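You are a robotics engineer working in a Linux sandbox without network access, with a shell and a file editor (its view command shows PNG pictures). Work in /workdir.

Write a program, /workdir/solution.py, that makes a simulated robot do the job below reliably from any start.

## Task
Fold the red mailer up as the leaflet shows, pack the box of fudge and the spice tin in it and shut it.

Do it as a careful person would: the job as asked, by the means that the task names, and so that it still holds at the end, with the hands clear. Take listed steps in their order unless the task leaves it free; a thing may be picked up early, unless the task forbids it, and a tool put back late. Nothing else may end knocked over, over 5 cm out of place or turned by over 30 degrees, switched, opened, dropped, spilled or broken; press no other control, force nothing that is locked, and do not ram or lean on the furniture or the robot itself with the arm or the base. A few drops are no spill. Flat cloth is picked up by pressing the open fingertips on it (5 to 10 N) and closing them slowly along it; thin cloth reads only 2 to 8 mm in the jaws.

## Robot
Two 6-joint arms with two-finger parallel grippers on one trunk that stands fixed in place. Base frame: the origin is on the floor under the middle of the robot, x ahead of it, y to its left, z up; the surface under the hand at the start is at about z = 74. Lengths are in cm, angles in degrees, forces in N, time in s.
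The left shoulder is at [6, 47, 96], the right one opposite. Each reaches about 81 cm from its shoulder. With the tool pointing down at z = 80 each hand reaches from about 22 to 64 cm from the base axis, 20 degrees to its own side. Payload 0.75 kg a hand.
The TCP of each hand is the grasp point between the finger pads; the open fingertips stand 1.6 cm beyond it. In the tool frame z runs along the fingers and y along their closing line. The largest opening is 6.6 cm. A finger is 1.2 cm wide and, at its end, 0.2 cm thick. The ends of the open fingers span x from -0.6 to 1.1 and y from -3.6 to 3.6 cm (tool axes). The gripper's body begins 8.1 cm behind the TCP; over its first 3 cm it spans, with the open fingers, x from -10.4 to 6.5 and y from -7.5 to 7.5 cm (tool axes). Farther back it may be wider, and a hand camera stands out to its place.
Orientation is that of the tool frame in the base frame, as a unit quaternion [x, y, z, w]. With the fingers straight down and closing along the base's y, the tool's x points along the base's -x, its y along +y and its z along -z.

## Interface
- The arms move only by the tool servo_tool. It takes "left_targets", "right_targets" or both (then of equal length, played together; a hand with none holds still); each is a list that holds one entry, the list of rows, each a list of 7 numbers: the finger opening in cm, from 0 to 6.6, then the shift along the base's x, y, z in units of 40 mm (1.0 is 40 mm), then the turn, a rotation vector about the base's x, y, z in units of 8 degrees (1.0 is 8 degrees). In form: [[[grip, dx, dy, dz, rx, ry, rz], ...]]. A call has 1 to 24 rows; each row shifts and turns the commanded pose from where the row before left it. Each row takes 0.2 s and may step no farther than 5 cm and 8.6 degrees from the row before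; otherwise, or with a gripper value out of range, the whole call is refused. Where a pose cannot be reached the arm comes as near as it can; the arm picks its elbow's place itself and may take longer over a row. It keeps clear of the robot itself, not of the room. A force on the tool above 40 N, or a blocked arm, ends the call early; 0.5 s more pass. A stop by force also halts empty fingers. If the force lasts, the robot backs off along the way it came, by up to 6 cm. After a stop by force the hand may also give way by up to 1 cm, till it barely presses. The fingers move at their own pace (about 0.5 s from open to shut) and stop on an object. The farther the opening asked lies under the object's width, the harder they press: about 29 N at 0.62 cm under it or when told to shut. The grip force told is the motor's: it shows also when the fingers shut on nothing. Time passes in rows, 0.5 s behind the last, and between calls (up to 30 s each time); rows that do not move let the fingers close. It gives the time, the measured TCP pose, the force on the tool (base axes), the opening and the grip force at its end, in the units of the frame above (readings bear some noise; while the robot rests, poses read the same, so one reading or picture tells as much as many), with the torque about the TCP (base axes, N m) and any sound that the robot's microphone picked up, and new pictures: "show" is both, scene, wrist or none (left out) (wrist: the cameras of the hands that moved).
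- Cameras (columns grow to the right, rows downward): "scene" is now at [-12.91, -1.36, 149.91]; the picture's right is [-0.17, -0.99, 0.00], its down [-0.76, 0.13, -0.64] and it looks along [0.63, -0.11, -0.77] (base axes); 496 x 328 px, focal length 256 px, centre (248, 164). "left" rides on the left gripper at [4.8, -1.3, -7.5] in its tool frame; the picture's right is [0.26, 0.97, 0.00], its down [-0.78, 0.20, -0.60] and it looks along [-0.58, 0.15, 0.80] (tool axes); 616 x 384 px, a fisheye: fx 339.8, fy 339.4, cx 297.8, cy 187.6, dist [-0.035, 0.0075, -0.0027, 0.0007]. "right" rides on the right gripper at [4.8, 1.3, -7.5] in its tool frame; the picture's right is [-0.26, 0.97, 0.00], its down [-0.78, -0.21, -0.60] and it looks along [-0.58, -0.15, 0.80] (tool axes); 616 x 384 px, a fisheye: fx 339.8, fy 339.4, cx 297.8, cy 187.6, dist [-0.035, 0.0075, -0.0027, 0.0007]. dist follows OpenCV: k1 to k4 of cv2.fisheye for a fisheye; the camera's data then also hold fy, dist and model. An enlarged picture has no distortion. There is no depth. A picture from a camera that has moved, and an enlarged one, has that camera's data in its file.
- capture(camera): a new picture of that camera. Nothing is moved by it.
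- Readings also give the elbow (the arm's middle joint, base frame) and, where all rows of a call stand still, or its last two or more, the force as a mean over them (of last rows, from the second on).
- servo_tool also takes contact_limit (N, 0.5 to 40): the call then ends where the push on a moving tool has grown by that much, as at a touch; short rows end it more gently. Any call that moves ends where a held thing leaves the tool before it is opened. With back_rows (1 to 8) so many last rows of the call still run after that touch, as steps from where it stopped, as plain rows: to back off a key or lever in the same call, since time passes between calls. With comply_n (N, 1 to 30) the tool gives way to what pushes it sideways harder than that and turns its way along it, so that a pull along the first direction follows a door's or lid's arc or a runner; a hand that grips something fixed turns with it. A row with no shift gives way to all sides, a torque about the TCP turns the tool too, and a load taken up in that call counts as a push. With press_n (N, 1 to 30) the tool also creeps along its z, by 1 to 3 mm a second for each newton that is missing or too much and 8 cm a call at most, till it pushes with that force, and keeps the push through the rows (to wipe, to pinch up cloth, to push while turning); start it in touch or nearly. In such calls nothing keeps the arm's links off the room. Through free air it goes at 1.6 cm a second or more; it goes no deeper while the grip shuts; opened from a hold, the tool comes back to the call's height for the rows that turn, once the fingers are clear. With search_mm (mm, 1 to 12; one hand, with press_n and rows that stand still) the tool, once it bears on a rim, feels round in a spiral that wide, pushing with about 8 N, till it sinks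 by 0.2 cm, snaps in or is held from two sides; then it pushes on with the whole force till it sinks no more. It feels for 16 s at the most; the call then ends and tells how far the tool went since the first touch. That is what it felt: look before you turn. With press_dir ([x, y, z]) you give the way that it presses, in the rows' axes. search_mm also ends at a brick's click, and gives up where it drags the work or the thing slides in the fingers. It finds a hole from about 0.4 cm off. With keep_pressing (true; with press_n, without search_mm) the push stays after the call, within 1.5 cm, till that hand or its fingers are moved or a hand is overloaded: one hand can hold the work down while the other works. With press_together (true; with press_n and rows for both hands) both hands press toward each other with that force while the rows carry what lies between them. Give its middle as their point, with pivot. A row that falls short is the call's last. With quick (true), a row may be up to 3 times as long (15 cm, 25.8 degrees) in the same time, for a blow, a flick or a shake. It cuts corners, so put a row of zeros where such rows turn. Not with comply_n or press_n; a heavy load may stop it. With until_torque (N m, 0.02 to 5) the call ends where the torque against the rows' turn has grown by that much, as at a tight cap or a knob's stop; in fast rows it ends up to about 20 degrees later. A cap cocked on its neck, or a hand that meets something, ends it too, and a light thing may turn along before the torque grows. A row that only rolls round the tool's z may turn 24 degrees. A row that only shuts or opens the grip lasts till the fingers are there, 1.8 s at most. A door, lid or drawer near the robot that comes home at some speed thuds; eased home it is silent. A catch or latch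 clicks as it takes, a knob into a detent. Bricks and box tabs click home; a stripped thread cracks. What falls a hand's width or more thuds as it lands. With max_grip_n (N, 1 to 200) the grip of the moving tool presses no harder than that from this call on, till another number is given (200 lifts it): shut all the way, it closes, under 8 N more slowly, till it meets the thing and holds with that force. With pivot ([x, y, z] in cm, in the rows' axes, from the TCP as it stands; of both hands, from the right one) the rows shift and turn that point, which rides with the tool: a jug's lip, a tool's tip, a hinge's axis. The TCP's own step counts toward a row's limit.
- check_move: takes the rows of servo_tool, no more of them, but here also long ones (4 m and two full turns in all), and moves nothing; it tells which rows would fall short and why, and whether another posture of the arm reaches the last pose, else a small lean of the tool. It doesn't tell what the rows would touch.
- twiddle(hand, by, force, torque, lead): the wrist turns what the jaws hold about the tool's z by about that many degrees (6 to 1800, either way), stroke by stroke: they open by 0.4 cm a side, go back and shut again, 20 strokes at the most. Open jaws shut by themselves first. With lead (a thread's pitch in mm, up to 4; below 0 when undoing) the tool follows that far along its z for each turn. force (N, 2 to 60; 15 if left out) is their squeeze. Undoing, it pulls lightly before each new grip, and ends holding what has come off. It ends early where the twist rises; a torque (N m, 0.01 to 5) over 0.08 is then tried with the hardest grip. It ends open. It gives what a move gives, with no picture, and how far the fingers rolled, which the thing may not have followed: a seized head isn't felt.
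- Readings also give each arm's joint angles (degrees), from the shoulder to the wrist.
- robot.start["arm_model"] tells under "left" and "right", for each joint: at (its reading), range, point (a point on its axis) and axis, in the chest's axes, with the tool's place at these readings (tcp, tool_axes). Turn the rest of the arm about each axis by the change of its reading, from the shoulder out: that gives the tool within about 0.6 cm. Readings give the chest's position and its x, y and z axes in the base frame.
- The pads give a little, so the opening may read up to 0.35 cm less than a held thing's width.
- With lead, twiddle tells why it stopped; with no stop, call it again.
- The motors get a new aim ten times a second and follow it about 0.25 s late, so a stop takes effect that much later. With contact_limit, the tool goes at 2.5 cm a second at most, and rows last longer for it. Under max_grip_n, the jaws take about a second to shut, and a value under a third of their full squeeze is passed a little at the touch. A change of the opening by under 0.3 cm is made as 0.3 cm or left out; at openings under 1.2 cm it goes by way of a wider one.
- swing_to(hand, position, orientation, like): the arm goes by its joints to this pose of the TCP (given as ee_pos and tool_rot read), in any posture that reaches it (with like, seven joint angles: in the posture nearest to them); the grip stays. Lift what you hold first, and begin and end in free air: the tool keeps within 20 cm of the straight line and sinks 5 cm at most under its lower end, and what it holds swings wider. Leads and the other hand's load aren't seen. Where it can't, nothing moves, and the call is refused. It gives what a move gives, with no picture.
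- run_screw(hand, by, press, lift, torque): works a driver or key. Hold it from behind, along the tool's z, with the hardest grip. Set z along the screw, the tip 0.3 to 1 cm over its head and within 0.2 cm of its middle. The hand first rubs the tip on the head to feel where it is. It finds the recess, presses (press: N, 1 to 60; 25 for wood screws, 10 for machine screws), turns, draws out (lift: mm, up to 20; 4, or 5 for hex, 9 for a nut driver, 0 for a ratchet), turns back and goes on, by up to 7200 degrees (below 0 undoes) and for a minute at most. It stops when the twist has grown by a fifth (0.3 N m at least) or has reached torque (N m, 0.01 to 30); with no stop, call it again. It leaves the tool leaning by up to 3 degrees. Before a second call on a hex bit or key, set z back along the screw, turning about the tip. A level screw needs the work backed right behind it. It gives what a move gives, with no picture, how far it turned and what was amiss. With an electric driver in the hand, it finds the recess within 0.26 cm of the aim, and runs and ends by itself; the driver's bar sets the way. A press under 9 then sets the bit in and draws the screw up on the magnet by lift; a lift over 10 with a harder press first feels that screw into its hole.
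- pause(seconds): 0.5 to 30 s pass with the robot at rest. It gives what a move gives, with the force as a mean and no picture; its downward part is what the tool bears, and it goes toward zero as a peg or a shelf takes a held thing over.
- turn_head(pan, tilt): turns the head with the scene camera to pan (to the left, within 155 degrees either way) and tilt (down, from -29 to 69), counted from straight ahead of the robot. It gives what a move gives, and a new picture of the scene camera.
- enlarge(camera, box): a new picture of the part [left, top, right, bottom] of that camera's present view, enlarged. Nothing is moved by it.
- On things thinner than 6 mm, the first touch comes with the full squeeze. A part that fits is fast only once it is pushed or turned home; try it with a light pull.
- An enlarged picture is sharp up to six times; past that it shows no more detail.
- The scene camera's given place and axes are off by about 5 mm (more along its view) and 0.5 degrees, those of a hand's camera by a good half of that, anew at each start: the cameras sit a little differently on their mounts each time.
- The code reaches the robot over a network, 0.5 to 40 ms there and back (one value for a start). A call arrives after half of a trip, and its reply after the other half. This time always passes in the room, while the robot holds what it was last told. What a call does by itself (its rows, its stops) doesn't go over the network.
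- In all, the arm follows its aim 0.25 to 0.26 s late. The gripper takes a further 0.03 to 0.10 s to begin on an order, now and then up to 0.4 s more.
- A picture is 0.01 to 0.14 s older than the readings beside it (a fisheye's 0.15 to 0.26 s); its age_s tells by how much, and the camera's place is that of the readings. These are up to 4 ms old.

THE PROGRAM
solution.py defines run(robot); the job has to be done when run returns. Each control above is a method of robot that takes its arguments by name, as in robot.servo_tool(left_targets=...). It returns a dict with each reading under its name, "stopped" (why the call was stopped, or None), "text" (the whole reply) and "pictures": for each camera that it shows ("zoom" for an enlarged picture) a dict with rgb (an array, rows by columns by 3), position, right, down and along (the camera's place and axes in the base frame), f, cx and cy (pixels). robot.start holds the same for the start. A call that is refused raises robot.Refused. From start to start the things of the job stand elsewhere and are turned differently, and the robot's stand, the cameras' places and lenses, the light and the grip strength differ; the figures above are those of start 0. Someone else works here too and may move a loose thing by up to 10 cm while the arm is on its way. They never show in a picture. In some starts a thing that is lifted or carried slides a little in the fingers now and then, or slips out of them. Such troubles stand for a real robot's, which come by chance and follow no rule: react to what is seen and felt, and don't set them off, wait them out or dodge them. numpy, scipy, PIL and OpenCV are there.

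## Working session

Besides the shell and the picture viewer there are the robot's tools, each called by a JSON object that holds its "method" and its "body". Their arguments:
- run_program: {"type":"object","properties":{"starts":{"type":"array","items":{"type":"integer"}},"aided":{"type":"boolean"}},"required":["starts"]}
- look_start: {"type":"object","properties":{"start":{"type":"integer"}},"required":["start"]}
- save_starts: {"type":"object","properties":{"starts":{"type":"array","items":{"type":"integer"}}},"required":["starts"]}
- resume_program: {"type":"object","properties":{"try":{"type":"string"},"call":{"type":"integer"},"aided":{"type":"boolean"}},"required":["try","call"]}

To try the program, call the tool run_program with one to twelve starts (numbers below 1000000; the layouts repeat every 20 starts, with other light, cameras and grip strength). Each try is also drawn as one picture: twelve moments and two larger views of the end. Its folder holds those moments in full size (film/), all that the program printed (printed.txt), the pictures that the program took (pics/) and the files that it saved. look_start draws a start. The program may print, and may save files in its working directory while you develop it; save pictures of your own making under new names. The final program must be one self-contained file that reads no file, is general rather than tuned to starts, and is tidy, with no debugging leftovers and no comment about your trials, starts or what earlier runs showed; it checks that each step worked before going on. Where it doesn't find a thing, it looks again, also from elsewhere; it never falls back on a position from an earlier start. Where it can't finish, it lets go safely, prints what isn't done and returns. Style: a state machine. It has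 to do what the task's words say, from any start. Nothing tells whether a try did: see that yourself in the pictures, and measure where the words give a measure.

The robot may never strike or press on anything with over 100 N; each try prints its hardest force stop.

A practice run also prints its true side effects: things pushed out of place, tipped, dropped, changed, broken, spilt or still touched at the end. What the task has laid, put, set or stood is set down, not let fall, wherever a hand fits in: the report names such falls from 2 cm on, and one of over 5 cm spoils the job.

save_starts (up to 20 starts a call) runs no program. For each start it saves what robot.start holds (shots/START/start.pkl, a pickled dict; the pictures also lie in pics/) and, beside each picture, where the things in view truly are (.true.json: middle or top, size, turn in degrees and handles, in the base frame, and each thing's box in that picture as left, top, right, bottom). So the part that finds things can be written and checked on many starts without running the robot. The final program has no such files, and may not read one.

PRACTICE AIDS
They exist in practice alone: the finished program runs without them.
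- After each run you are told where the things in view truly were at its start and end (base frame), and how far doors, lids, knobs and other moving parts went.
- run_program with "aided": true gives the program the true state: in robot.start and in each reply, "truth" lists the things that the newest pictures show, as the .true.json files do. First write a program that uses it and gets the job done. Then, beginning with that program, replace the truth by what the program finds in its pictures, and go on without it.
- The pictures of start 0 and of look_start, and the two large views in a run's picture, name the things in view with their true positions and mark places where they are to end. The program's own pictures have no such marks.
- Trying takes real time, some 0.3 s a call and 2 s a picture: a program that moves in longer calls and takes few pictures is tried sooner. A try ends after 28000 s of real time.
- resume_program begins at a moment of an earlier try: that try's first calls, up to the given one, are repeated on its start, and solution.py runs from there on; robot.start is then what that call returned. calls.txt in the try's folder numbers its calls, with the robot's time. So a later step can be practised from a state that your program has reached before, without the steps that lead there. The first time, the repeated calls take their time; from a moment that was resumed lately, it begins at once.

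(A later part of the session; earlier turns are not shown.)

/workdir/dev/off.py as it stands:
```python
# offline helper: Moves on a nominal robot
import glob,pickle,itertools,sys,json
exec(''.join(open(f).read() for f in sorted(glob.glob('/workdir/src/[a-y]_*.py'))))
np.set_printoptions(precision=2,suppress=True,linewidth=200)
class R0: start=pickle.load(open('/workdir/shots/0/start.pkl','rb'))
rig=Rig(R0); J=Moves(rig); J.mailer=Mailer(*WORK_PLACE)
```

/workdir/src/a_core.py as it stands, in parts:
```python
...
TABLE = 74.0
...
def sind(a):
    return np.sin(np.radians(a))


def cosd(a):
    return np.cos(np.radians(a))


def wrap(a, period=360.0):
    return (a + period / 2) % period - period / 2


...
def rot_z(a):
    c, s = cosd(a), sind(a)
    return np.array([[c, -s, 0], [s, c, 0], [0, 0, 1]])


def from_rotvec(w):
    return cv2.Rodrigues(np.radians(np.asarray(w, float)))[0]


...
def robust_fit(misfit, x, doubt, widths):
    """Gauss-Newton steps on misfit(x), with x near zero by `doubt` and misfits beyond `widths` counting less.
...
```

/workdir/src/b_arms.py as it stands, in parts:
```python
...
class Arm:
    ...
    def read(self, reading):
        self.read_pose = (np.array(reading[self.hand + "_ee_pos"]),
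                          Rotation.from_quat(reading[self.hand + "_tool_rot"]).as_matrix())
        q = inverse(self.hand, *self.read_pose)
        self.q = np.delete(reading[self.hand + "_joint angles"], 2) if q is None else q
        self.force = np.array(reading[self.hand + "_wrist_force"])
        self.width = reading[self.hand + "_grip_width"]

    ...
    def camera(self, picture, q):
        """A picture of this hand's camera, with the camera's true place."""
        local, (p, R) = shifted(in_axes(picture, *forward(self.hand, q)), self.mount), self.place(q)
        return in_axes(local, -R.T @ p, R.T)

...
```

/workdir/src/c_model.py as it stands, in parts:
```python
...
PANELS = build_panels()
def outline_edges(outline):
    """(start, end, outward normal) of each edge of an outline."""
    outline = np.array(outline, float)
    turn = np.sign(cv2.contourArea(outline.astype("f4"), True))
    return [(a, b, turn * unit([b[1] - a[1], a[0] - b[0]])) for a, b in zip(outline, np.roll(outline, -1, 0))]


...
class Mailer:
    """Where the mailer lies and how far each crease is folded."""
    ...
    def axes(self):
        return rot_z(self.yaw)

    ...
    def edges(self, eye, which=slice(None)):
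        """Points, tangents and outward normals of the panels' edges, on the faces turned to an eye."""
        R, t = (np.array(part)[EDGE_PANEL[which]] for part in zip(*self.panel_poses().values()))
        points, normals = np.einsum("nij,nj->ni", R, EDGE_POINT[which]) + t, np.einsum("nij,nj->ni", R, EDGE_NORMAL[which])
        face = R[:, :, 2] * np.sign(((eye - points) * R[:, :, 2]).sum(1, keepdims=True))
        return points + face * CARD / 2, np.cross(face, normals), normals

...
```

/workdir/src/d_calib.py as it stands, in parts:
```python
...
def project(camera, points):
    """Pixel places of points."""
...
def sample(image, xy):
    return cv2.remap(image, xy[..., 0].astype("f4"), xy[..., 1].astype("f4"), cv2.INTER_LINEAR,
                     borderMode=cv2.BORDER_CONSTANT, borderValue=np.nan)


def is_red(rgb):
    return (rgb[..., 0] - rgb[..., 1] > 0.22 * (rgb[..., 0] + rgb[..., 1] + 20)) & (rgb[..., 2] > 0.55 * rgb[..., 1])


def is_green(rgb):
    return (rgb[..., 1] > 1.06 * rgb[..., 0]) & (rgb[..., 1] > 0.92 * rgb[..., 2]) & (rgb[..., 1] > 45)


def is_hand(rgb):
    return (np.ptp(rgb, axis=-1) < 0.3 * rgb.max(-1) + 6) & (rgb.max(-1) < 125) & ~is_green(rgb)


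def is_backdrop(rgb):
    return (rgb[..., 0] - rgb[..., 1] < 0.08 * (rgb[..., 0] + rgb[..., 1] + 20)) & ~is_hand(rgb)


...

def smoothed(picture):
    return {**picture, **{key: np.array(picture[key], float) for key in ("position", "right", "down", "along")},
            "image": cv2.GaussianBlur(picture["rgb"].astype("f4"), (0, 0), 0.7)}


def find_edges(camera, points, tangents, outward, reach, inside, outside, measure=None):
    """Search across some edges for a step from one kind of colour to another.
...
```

```bash
cd /workdir; ls shots/0 shots/0/pics; python3 - <<'E'
import json,cv2,numpy as np
T=json.load(open('shots/0/pics/000_scene.true.json'))
T=T if isinstance(T,list) else T['things']
for t in T:
    if 'fudge' in t['name'] or 'tin' in t['name'] or 'inside' in t['name']: print(t)
print([t['name'] for t in T])
tiles=[]
for n in range(20):
    im=cv2.imread(f'shots/{n}/pics/000_scene.png'); tiles.append(im[40:260,100:460])
rows=[np.hstack(tiles[k:k+4]) for k in range(0,20,4)]
cv2.imwrite('/tmp/all.png',np.vstack(rows))
E
```

```text
shots/0:
pics
start.pkl

shots/0/pics:
000_left.json
000_left.png
000_left.true.json
000_right.json
000_right.png
000_right.true.json
000_scene.json
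000_scene.png
000_scene.true.json
{'name': 'box of fudge', 'centre': [46.4, -17.6, 74.9], 'size': [9.8, 5.2, 1.9], 'yaw': 20.0, 'tilt': 0, 'foot_top_z': [74.0, 75.9], 'box': [253, 155, 279, 180]}
{'name': 'red mailer inside', 'top': [37.4, 14.0, 74.3], 'size': [13.2, 8.1], 'yaw': -60.0}
{'name': 'spice tin', 'centre': [61.3, -19.2, 74.9], 'size': [5.6, 5.6, 1.9], 'yaw': -130.0, 'tilt': 0, 'foot_top_z': [74.0, 75.9], 'box': [255, 133, 268, 145]}
['red mailer', 'box of fudge', 'red mailer inside', 'spice tin', 'red mailer right inner wall', 'red mailer right front ear', 'red mailer right wall top', 'red mailer front wall', 'red mailer left front ear', 'red mailer left outer wall', 'red mailer right outer wall', 'red mailer left wall top', 'red mailer back wall', 'red mailer left back ear', 'red mailer left inner wall', 'red mailer right back ear']
```

View /tmp/all.png

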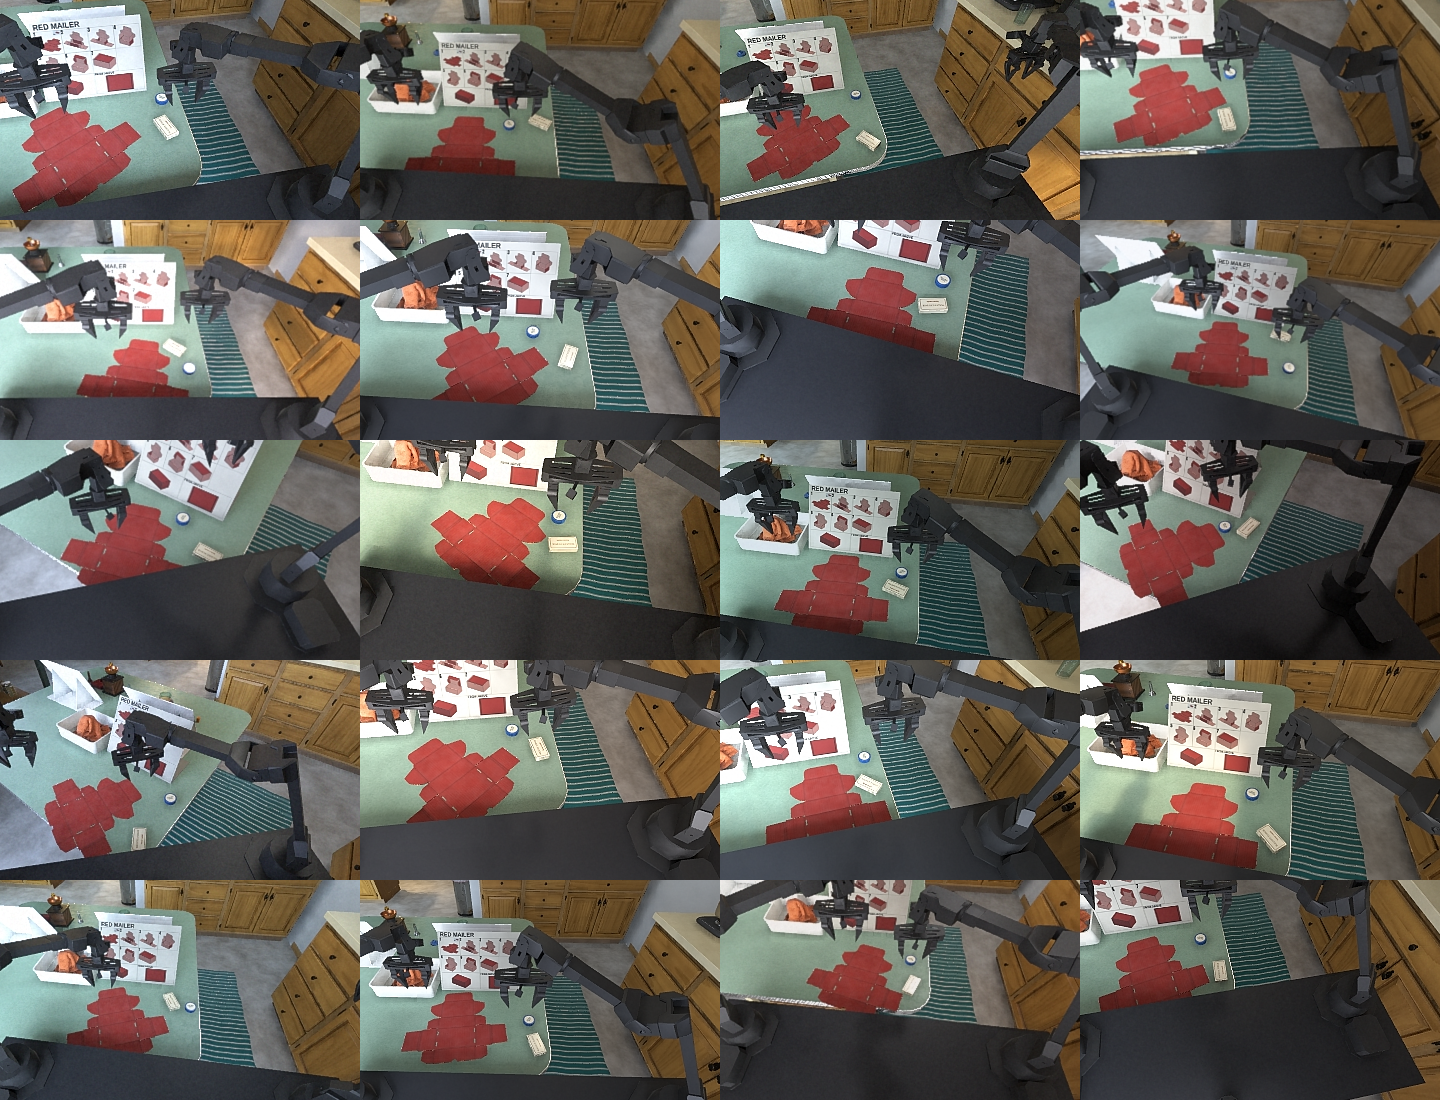

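```bash
cd /workdir; python3 - <<'E'
import json,cv2,numpy as np,glob
tiles=[]
for n in range(20):
    T=json.load(open(f'shots/{n}/pics/000_right.true.json')); T=T if isinstance(T,list) else T['things']
    im=cv2.imread(f'shots/{n}/pics/000_right.png')
    for t in T:
        if t['name'] in('box of fudge','spice tin') and 'box' in t:
            l,tp,r,b=t['box']; cx,cy=(l+r)//2,(tp+b)//2
            P=cv2.copyMakeBorder(im,90,90,90,90,cv2.BORDER_CONSTANT)
            tiles.append(cv2.putText(P[cy+10:cy+170,cx+10:cx+170].copy(),str(n),(2,14),0,0.5,(0,255,255)))
print(len(tiles))
while len(tiles)%8: tiles.append(tiles[0]*0)
cv2.imwrite('/tmp/all.png',np.vstack([np.hstack(tiles[k:k+8]) for k in range(0,len(tiles),8)]))
E
```

```text
Traceback (most recent call last):
  File "<stdin>", line 10, in <module>
cv2.error: OpenCV(4.12.0) :-1: error: (-5:Bad argument) in function 'putText'
> Overload resolution failed:
>  - Layout of the output array img is incompatible with cv::Mat
>  - Expected Ptr<cv::UMat> for argument 'img'
```

View /tmp/all.png

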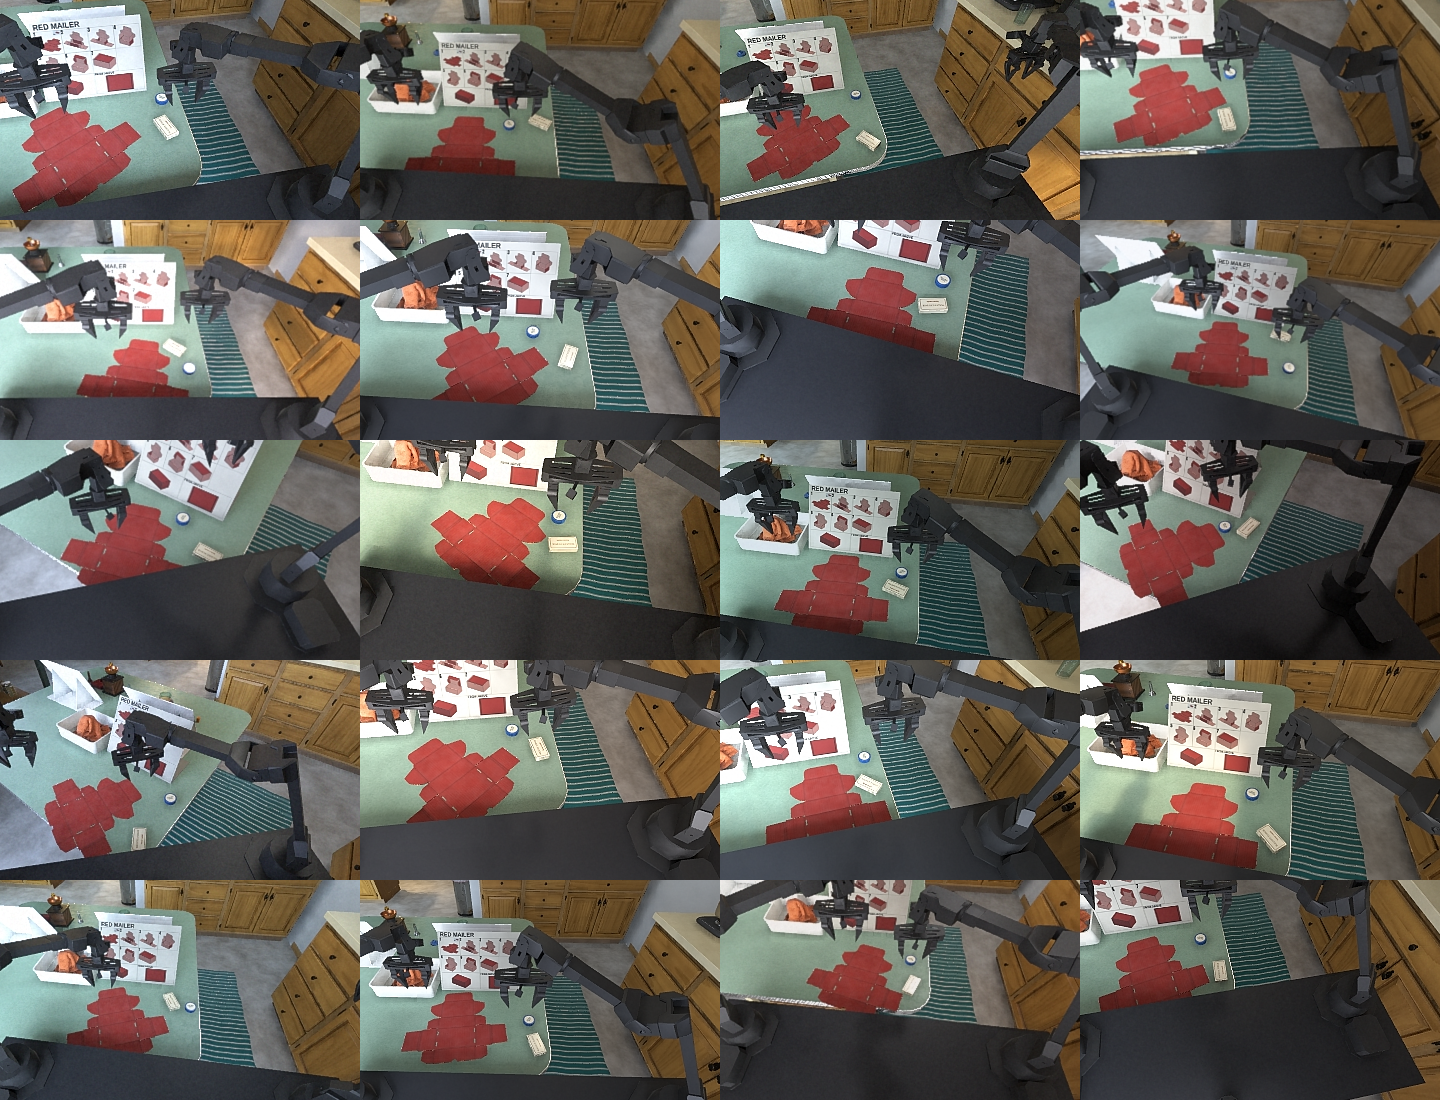

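```bash
cd /workdir; python3 - <<'E'
import json,cv2,numpy as np,glob
tiles=[]
for n in range(20):
    T=json.load(open(f'shots/{n}/pics/000_right.true.json')); T=T if isinstance(T,list) else T['things']
    im=cv2.imread(f'shots/{n}/pics/000_right.png')
    for t in T:
        if t['name'] in('box of fudge','spice tin') and 'box' in t:
            l,tp,r,b=t['box']; cx,cy=int(np.clip((l+r)//2,0,615)),int(np.clip((tp+b)//2,0,383))
            P=cv2.copyMakeBorder(im,90,90,90,90,cv2.BORDER_CONSTANT)
            tiles.append(cv2.putText(np.ascontiguousarray(P[cy+10:cy+170,cx+10:cx+170]),str(n),(2,14),0,0.5,(0,255,255)))
print(len(tiles))
while len(tiles)%8: tiles.append(tiles[0]*0)
cv2.imwrite('/tmp/items.png',np.vstack([np.hstack(tiles[k:k+8]) for k in range(0,len(tiles),8)]))
E
```

```text
39
```

View /tmp/items.png

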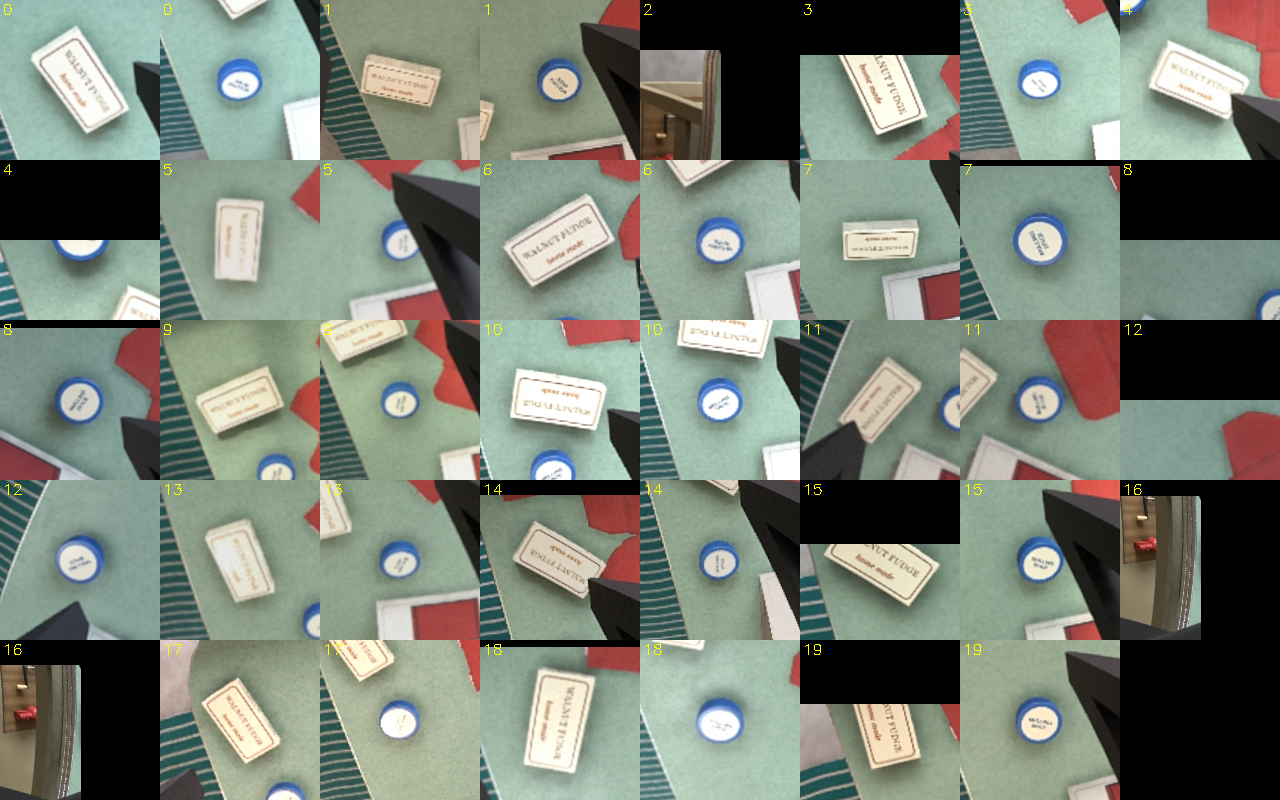

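```bash
cd /workdir; cat > /tmp/col.py <<'E'
exec(open('/workdir/dev/off.py').read())
def things(n,c):
    T=json.load(open(f'/workdir/shots/{n}/pics/000_{c}.true.json')); T=T if isinstance(T,list) else T['things']; return {t['name']:t for t in T}
for n in range(20):
    S=pickle.load(open(f'/workdir/shots/{n}/start.pkl','rb')); T=things(n,'scene')|things(n,'right')
    o=f'{n:2d} '
    for k in ('red mailer','box of fudge','spice tin'):
        t=T.get(k); o+=f"{str((*t['centre'][:2],t['yaw'])):24s}" if t else ' '*24
    for c in ('scene','left','right'):
        cam=smoothed(S['pictures'][c]); g=np.stack(np.meshgrid(np.arange(22,60,.5),np.arange(-15,40,.5),[74.]),-1).reshape(1,-1,3)
        col=sample(cam['image'],project(cam,g))[0]; col=col[np.isfinite(col[:,0])]
        ok=(col[:,1]>0.97*col[:,0])&(col[:,1]>0.93*col[:,2])&(col[:,1]>70)
        red=is_red(col)
        o+=f" {np.median(col[ok],0).astype(int) if ok.sum()>20 else None} {ok.sum()} r{np.median(col[red],0).astype(int) if red.sum()>20 else None}"
    print(o)
E
python3 /tmp/col.py
```

```text
 0 (37.1, 13.8, -60.0)     (46.4, -17.6, 20.0)     (61.3, -19.2, -130.0)    [146 179 172] 3718 r[176  80  83] [145 175 169] 1706 r[179  81  85] [158 197 187] 856 r[205  95  98]
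 1 (23.4, 22.7, -88.0)     (49.4, -10.2, 63.0)     (46.8, 4.1, -145.0)      [109 126 107] 4607 r[117  47  43] [111 131 116] 2275 r[136  54  52] [131 141 117] 3168 r[158  60  53]
 2 (42.0, 14.8, -66.0)     (36.7, -13.6, 39.0)     (66.1, -13.9, 101.0)     [116 138 120] 3899 r[134  56  51] [122 146 128] 1865 r[153  63  60] None 0 rNone
 3 (40.9, 19.2, -68.0)     (36.0, -2.6, 10.0)      (60.9, -5.5, -155.0)     [126 145 131] 3672 r[171  75  72] [147 166 147] 732 r[188  76  72] [152 171 161] 2317 r[201  88  86]
 4 (24.3, 5.7, -100.0)     (46.7, -13.1, 52.0)     (35.0, -18.5, -111.0)    [183 215 202] 5060 r[172  73  73] [173 214 207] 4630 r[181  81  82] [188 224 208] 2283 r[209  90  86]
 5 (30.0, 9.6, -55.0)      (42.2, -18.6, -20.0)    (54.0, -5.1, -6.0)       [144 171 159] 4213 r[156  67  66] [148 175 162] 2945 r[170  73  71] [152 176 159] 1763 r[180  76  73]
 6 (23.8, 14.0, -87.0)     (40.4, -4.8, 109.0)     (52.3, -6.3, -115.0)     [131 157 148] 4680 r[136  58  59] [150 172 158] 3047 r[167  68  67] [154 176 160] 2936 r[185  79  77]
 7 (35.7, 18.1, -80.0)     (60.3, -8.1, -101.0)    (40.7, -13.2, -173.0)    [112 130 117] 3643 r[130  54  52] [120 142 125] 1963 r[145  59  57] [141 167 151] 1990 r[171  73  71]
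 8 (28.2, -2.3, -119.0)    (24.6, -32.7, 44.0)     (42.5, -28.7, 133.0)     [151 185 179] 2578 r[146  63  65] [141 177 170] 2083 r[138  61  62] [137 170 164] 1181 r[146  63  65]
 9 (35.1, 18.1, -123.0)    (41.1, -9.7, 100.0)     (53.4, -7.6, -18.0)      [152 166 136] 3139 r[199  80  68] [163 192 164] 2228 r[194  84  75] [146 163 133] 2772 r[199  82  71]
10 (33.0, 22.6, -88.0)     (44.4, -1.9, -110.0)    (53.8, -3.9, 113.0)      [102 127 114] 3583 r[130  57  54] [143 167 143] 1564 r[182  75  69] [161 191 176] 2559 r[215  95  93]
11 (42.8, 9.5, -170.0)     (45.7, -31.1, -58.0)    (49.4, -21.6, 179.0)     [173 196 184] 3788 r[138  55  53] [251 246 242] 2252 r[163  65  62] [178 204 188] 791 r[168  68  65]
12 (41.3, 19.9, -156.0)    (25.4, -4.3, -11.0)     (43.0, -20.5, -81.0)     [122 148 140] 2840 r[143  62  65] [149 180 175] 787 r[153  64  65] [133 159 149] 1570 r[153  66  67]
13 (33.2, 8.8, -50.0)      (48.3, -19.3, 10.0)     (59.1, -10.1, -24.0)     [159 181 158] 4086 r[177  74  68] [149 166 142] 1991 r[170  67  60] [137 157 137] 1581 r[164  67  62]
14 (25.1, 3.9, -88.0)      (39.0, -13.5, -132.0)   (53.9, -14.8, 173.0)     [181 217 201] 4830 r[167  73  70] [135 163 148] 3779 r[140  58  56] [153 172 154] 2218 r[168  69  64]
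15 (26.7, 21.4, -89.0)     (33.9, -5.0, 44.0)      (52.4, 3.9, 64.0)        [118 138 117] 3785 r[174  71  60] [149 173 145] 1152 r[178  73  64] [143 167 146] 2833 r[232  97  84]
16 (29.9, 19.6, -69.0)     (51.1, -2.8, -153.0)    (48.5, -12.3, -79.0)     [129 159 154] 4028 r[140  62  64] [132 163 154] 1870 r[148  65  65] None 7 rNone
17 (38.2, 24.4, -82.0)     (34.9, -10.7, 18.0)     (47.6, -8.2, -31.0)      [110 130 116] 4052 r[136  57  55] [129 155 137] 1208 r[162  68  66] [170 182 156] 2786 r[200  79  73]
18 (34.2, 13.7, -103.0)    (38.4, -12.9, -23.0)    (53.7, -12.4, 63.0)      [132 148 131] 3293 r[137  55  50] [143 167 152] 2459 r[160  66  63] [158 184 166] 1637 r[168  70  67]
19 (28.2, 21.5, -79.0)     (31.6, -6.5, -3.0)      (50.5, -0.5, 63.0)       [108 126 109] 3514 r[118  48  45] [112 138 123] 2379 r[136  57  56] [153 168 143] 2443 r[182  72  66]
```

```bash
cd /workdir; cat > src/d_sight.py <<'E'


# --------------------------------------------------------------------------
# Finding the blank, the free table and the things to pack
# --------------------------------------------------------------------------
CELL = 0.5
MAP_X, MAP_Y = np.arange(10, 90, CELL), np.arange(-55, 70, CELL)
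TABLE_COLOUR = np.array([140.0, 168.0, 152.0])


def is_cream(rgb):
    return (rgb[..., 0] > 0.93 * rgb[..., 1]) & (rgb[..., 0] < 1.35 * rgb[..., 1]) & (rgb[..., 1] > 100)


def is_blue(rgb):
    return (rgb[..., 2] > 1.22 * rgb[..., 1] + 6) & (rgb[..., 2] > 1.3 * rgb[..., 0])


def chroma(rgb):
    return 100 * np.log((rgb[..., ::2] + 8) / (rgb[..., 1:2] + 8))


def top_view(camera, height=0.0):
    """The picture laid out on a level plane over the table, one pixel a map cell; unseen cells are NaN."""
    points = np.stack(np.meshgrid(MAP_X, MAP_Y, [TABLE + height], indexing="ij"), -1)[:, :, 0]
    ahead = (points - camera["position"]) @ camera["along"] > 1.0
    return np.where(ahead[..., None], sample(camera["image"], project(camera, points)), np.nan)


def stamp(outlines, yaw, radius):
    """Some outlines, turned, as a square of map cells round their origin."""
    half = int(radius / CELL)
    fine = np.zeros((4 * (2 * half + 1),) * 2, np.uint8)
    for outline in outlines:
        cells = (np.array(outline) @ rot_z(yaw)[:2, :2].T / CELL + half + 0.5) * 4 - 0.5
        cv2.fillPoly(fine, [np.round(cells[:, ::-1] * 16).astype(np.int32)], 255, shift=4)
    return cv2.resize(fine, None, fx=0.25, fy=0.25, interpolation=cv2.INTER_AREA).astype("f4") / 255


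def grown(cells, by):
    size = 2 * int(round(by / CELL)) + 1
    return cv2.dilate(cells, cv2.getStructuringElement(cv2.MORPH_ELLIPSE, (size, size)))


def overlap(cells, shape):
    """For each place of a stamp on the map, the sum of the cells below it."""
    return cv2.filter2D(np.nan_to_num(cells).astype("f4"), -1, shape, borderType=cv2.BORDER_CONSTANT)


def best_place(yaws, scores):
    """(score, x, y, yaw) at the peak of the maps scores(yaw)."""
    peaks = [(cv2.minMaxLoc(scores(yaw)), yaw) for yaw in yaws]
    (_, score, _, (column, row)), yaw = max(peaks, key=lambda peak: peak[0][1])
    return score, MAP_X[row], MAP_Y[column], float(yaw)


def find_blank(camera):
    """Where the flat blank lies, or None."""
    view = top_view(camera)
    red, other = is_red(view), is_backdrop(view)

    def scores(yaw):
        shape = stamp([panel[3] for panel in PANELS.values()], yaw, 34)
        return (overlap(red, 2 * shape - grown(shape, 2.5)) - overlap(other, shape)) / shape.sum()

    yaw = best_place(range(-180, 180, 6), scores)[3]
    score, *place = best_place(np.arange(yaw - 4, yaw + 5), scores)
    return Mailer(*place) if score > 0.4 else None


def table_gains(picture, blank):
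    """Factors that give the table round the blank its usual colour, or None."""
    points, _, normals = blank.edges(picture["position"], blank.silhouette(picture["position"]))
    colours = sample(picture["image"], project(picture, np.array([points + gap * normals for gap in (1.5, 3, 5)]))).reshape(-1, 3)
    colours = colours[(colours[:, 1] > colours[:, 0]) & (colours[:, 1] > 70) & (colours[:, 1] < 250)]
    return TABLE_COLOUR / np.median(colours, 0) if len(colours) > 40 else None


Goods = namedtuple("Goods", "name outline width height squeeze colour")
FUDGE = Goods("box of fudge", ((4.9, 2.6), (-4.9, 2.6), (-4.9, -2.6), (4.9, -2.6)), 5.2, 1.9, 7.0, is_cream)
TIN = Goods("spice tin", tuple((2.8 * cosd(a), 2.8 * sind(a)) for a in range(0, 360, 10)), 5.6, 1.9, 12.0, is_blue)


class Item:
    """One of the goods, with its middle at p and its axes R; the fingers close along its y."""

    def __init__(self, goods, p, R):
        self.goods, self.p, self.R = goods, np.asarray(p, float), R

    @classmethod
    def lying(cls, goods, x, y, yaw):
        return cls(goods, [x, y, TABLE + goods.height / 2], rot_z(yaw))

    @property
    def yaw(self):
        return np.degrees(np.arctan2(self.R[1, 0], self.R[0, 0]))

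    def changed(self, x):
        """Shifted by x[:3] and turned by x[3:], both in its own axes."""
        return Item(self.goods, self.p + self.R @ x[:3], self.R @ from_rotvec(x[3:]))

    def silhouette(self, eye):
        """Points, tangents and outward directions along the outline that an eye above sees, in the item's axes."""
        eye, rim = (eye - self.p) @ self.R, []
        for a, b, normal in outline_edges(self.goods.outline):
            facing = normal @ (eye[:2] - a) > 0
            count = max(1, int(np.linalg.norm(b - a) / 0.3))
            rim += [((*(a + (b - a) * f), self.goods.height * (0.5 - facing)), (*(b - a), 0), (*normal, -1.0 * facing))
                    for f in (np.arange(count) + 0.5) / count]
        return np.swapaxes(np.array(rim), 0, 1)


def find_item(camera, goods, near=None):
    """Where one of the goods lies on the table, or None; near is (x, y, radius) to search in."""
    view = top_view(camera, 0.7 * goods.height)
    like, table = goods.colour(view), is_green(view)
    x, y, radius = near or (35, 0, 55)
    region = np.hypot(MAP_X[:, None] - x, MAP_Y - y) < radius

    def scores(yaw):
        shape = stamp([goods.outline], yaw, 9)
        ring = grown(shape, 2.5) - grown(shape, 1.0)
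        fill = overlap(like, shape) / shape.sum()
        if goods is TIN:
            fill = np.minimum(fill + overlap(view.min(-1) > 130, stamp([np.array(goods.outline) * 0.7], 0, 9)) / shape.sum(), 4 * fill)
        around = (0.3 * overlap(table, ring) - overlap(like, ring)) / ring.sum()
        return ((fill - overlap(table, shape) / shape.sum() + around) * region).astype("f4")

    score, *place = best_place(range(0, 180, 8) if goods is FUDGE else [0], scores)
    return Item.lying(goods, *place) if score > 0.55 else None


def fit_item(camera, item, doubt):
    """The item moved so that its outline lies on the edges in a picture, or None."""
    x, like = np.zeros(6), item.goods.colour
    pixels = camera["f"] / np.linalg.norm(item.p - camera["position"])

    def misfit(y):
        seen = item.changed(y)
        return ((project(camera, seen.p + points[found] @ seen.R.T) - edge) * across).sum(1) / max(0.7, 0.15 * reach * pixels)

    for reach in [r for r in (1.6, 1.1, 0.7, 0.4, 0.25, 0.25) if r <= 1.6 * max(doubt[:3])]:
        seen = item.changed(x)
        points, tangents, outward = seen.silhouette(camera["position"])
        found, edge, across = find_edges(camera, seen.p + points @ seen.R.T, tangents @ seen.R.T, outward @ seen.R.T, int(np.clip(reach * pixels, 3, 60)),
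                                         like, lambda rgb: ~like(rgb) & ~is_hand(rgb), chroma)
        if len(found) < 0.25 * len(points):
            return None
        x, _, errors = robust_fit(misfit, x, np.maximum(doubt, 1e-3), (1.5,))
    return item.changed(x) if np.median(np.abs(errors)) < 1.6 else None
E
python3 - <<'E'
s=open('/workdir/src/d_calib.py').read()
s=s.replace('''def smoothed(picture):''','''def smoothed(picture, gains=1.0):''').replace('''cv2.GaussianBlur(picture["rgb"].astype("f4"), (0, 0), 0.7)''','''cv2.GaussianBlur((picture["rgb"] * gains).astype("f4"), (0, 0), 0.7)''')
open('/workdir/src/d_calib.py','w').write(s)
E
cat > dev/t_sight.py <<'E'
exec(open('/workdir/dev/off.py').read())
import time
def things(n,c):
    T=json.load(open(f'/workdir/shots/{n}/pics/000_{c}.true.json')); T=T if isinstance(T,list) else T['things']; return {t['name']:t for t in T}
for n in range(20):
    S=pickle.load(open(f'/workdir/shots/{n}/start.pkl','rb')); T=things(n,'scene')|things(n,'right')
    t0=time.time(); cam=smoothed(S['pictures']['scene']); m=find_blank(cam); t=T['red mailer']; t1=time.time()
    o=f"{n:2d} {t1-t0:.1f}s "+(f"{m.x-t['centre'][0]:5.1f} {m.y-t['centre'][1]:5.1f} {wrap(m.yaw-t['yaw']):4.0f}" if m else 'NONE')
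    for c in ('scene','right'):
        g=table_gains(smoothed(S['pictures'][c]),m); cam=smoothed(S['pictures'][c],1.0 if g is None else g)
        for G in (FUDGE,TIN):
            it=find_item(cam,G); t=T.get(G.name)
            o+=' | '
            if it is None: o+='none             '; continue
            f=fit_item(cam,it,[1,1,0,0,0,8]); i=f or it
            o+=f"{i.p[0]-t['centre'][0]:5.1f} {i.p[1]-t['centre'][1]:5.1f} {wrap(i.yaw-t['yaw'],180)*(G is FUDGE):4.0f}{'f' if f else '-'}"
    print(o)
E
python3 dev/t_sight.py 2>&1 | grep -v Warn
```

```text
 0 0.4s  -0.6  -0.8    0 |  -0.3  -1.0    0f |  -0.5  -0.9   -0f |  -0.3 -33.9   82f | none             
 1 0.3s   0.6  -0.2   -1 |   0.9  -0.5   -0f |   0.4  -0.3   -0f |  -1.9   1.3   -2f |  -0.9   1.1   -0f
 2 0.3s   0.0  -0.8    1 |   0.1  -0.2   -0f |  -0.5  -0.0    0f |   1.0 -20.8   49f | none             
 3 0.3s  -0.9   0.3    0 |  -0.7   0.4    0f |  -1.2   0.7   -0f |   4.4 -22.1   -8f | none             
 4 0.3s  -1.3  -0.2    0 |  -1.4   0.1   -0f | none              |  -0.9  -0.3    1f | none             
 5 0.3s  -0.5  -0.6    0 |  -0.7  -0.5    0f |  -0.9  -0.7    0f |   0.4   1.1    2f |   0.6   1.6    0f
 6 0.3s   0.2   0.0    0 |   0.2  -0.1   -0f |   0.3  -0.1   -0f |   1.0   0.5    0f |   1.7   0.4   -0f
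 7 0.3s   0.3   0.4   -1 |   0.3  -0.1    4f | none              |  -2.7   1.6   -0f |  -1.8   1.1   -0f
 8 0.4s   0.3   0.8    1 |   0.6   0.8    0f |   0.3   1.2    0f |  20.4 -14.0   86f |   1.4  -0.3    0f
 9 0.3s   0.9   0.4    0 |   0.9   0.3   -0f |   1.0   0.4    0f |  -0.8   1.7    1f |  -0.8   2.0    0f
10 0.3s  -0.5   0.4    0 |  -0.4   1.1    1f |  -0.7   1.2    0f |  -1.0   1.9   -2f |  -1.0   1.7    0f
11 0.3s  -0.8  -1.0    0 |  -0.7  -0.6   -0f |  -1.0  -0.1    0f |  -0.1  -0.6    1f |  -0.2  -0.7    0f
12 0.3s  -0.8   1.1    1 |  -0.2   1.0   -1f | none              |  -0.7 -32.4  -36f |  -2.5   0.4    0f
13 0.3s  -1.7  -0.3   -1 |  -1.9  -0.1   -1f |  -2.1  -0.1    0f |  -1.8  -0.2   -5f |  -0.8  -1.2    0f
14 0.4s  -1.1   0.6    0 |  -0.7   0.9    0f |  -1.1   1.0    0f |  -1.0   1.7   -0f |  -0.8   1.8    0f
15 0.4s   0.8   1.1    0 |   0.5   0.7   -0f |   0.6   0.9   -0f |  -0.1  -0.5   -2f |   0.4  -1.4   -0f
16 0.4s   0.1   0.4   -1 |   0.2  -0.1   -0f |  -0.3  -0.2    0f |  -0.1 -31.2   45- | none             
17 0.4s  -0.2   0.1    0 |  -0.4  -0.2   -1f |  -0.6  -0.0    0f |  41.1   6.2  -23f | none             
18 0.3s  -0.2  -0.7    0 |  -0.1  -0.5   -1f |  -0.4  -0.3   -0f |  -0.3   0.2   -3f |   0.0  -0.9   -0f
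19 0.3s   0.8   0.5   -1 |   0.8   0.0    1f |   0.7   0.1   -0f |  38.5  11.5    6f |   2.1  -0.0   -0f
```

```bash
cd /workdir; ls; wc -l src/*.py dev/*.py | tail -40; ls runs | tail
```

```text
__pycache__
dev
geo0.py
pics
runs
shots
solution.py
src
start0
    61 src/e_eyes.py
   424 src/h_moves.py
    28 dev/aid.py
    42 dev/aid2.py
    48 dev/cal1.py
    46 dev/cal2.py
     9 dev/cal3.py
    11 dev/cal4.py
    28 dev/e1.py
    41 dev/e10.py
     6 dev/e11.py
    23 dev/e12.py
    37 dev/e13.py
    17 dev/e14.py
    37 dev/e15.py
    11 dev/e16.py
    24 dev/e2.py
    20 dev/e3.py
    22 dev/e4.py
    38 dev/e5.py
    31 dev/e6.py
    35 dev/e7.py
    29 dev/e8.py
    55 dev/e9.py
    67 dev/fake.py
     5 dev/fit1.py
    38 dev/fit2.py
    44 dev/fit3.py
    20 dev/gr.py
    34 dev/kin.py
    83 dev/lib0.py
    62 dev/model.py
    12 dev/mont.py
     6 dev/off.py
    20 dev/rect.py
    17 dev/t_sight.py
    17 dev/top.py
    17 dev/views.py
    19 dev/watchdog.py
  2497 total
030_start13
031_start13
032_start20
033_start20
034_start20
035_start20
036_start33
036_start40
036_start58
037_start58
```

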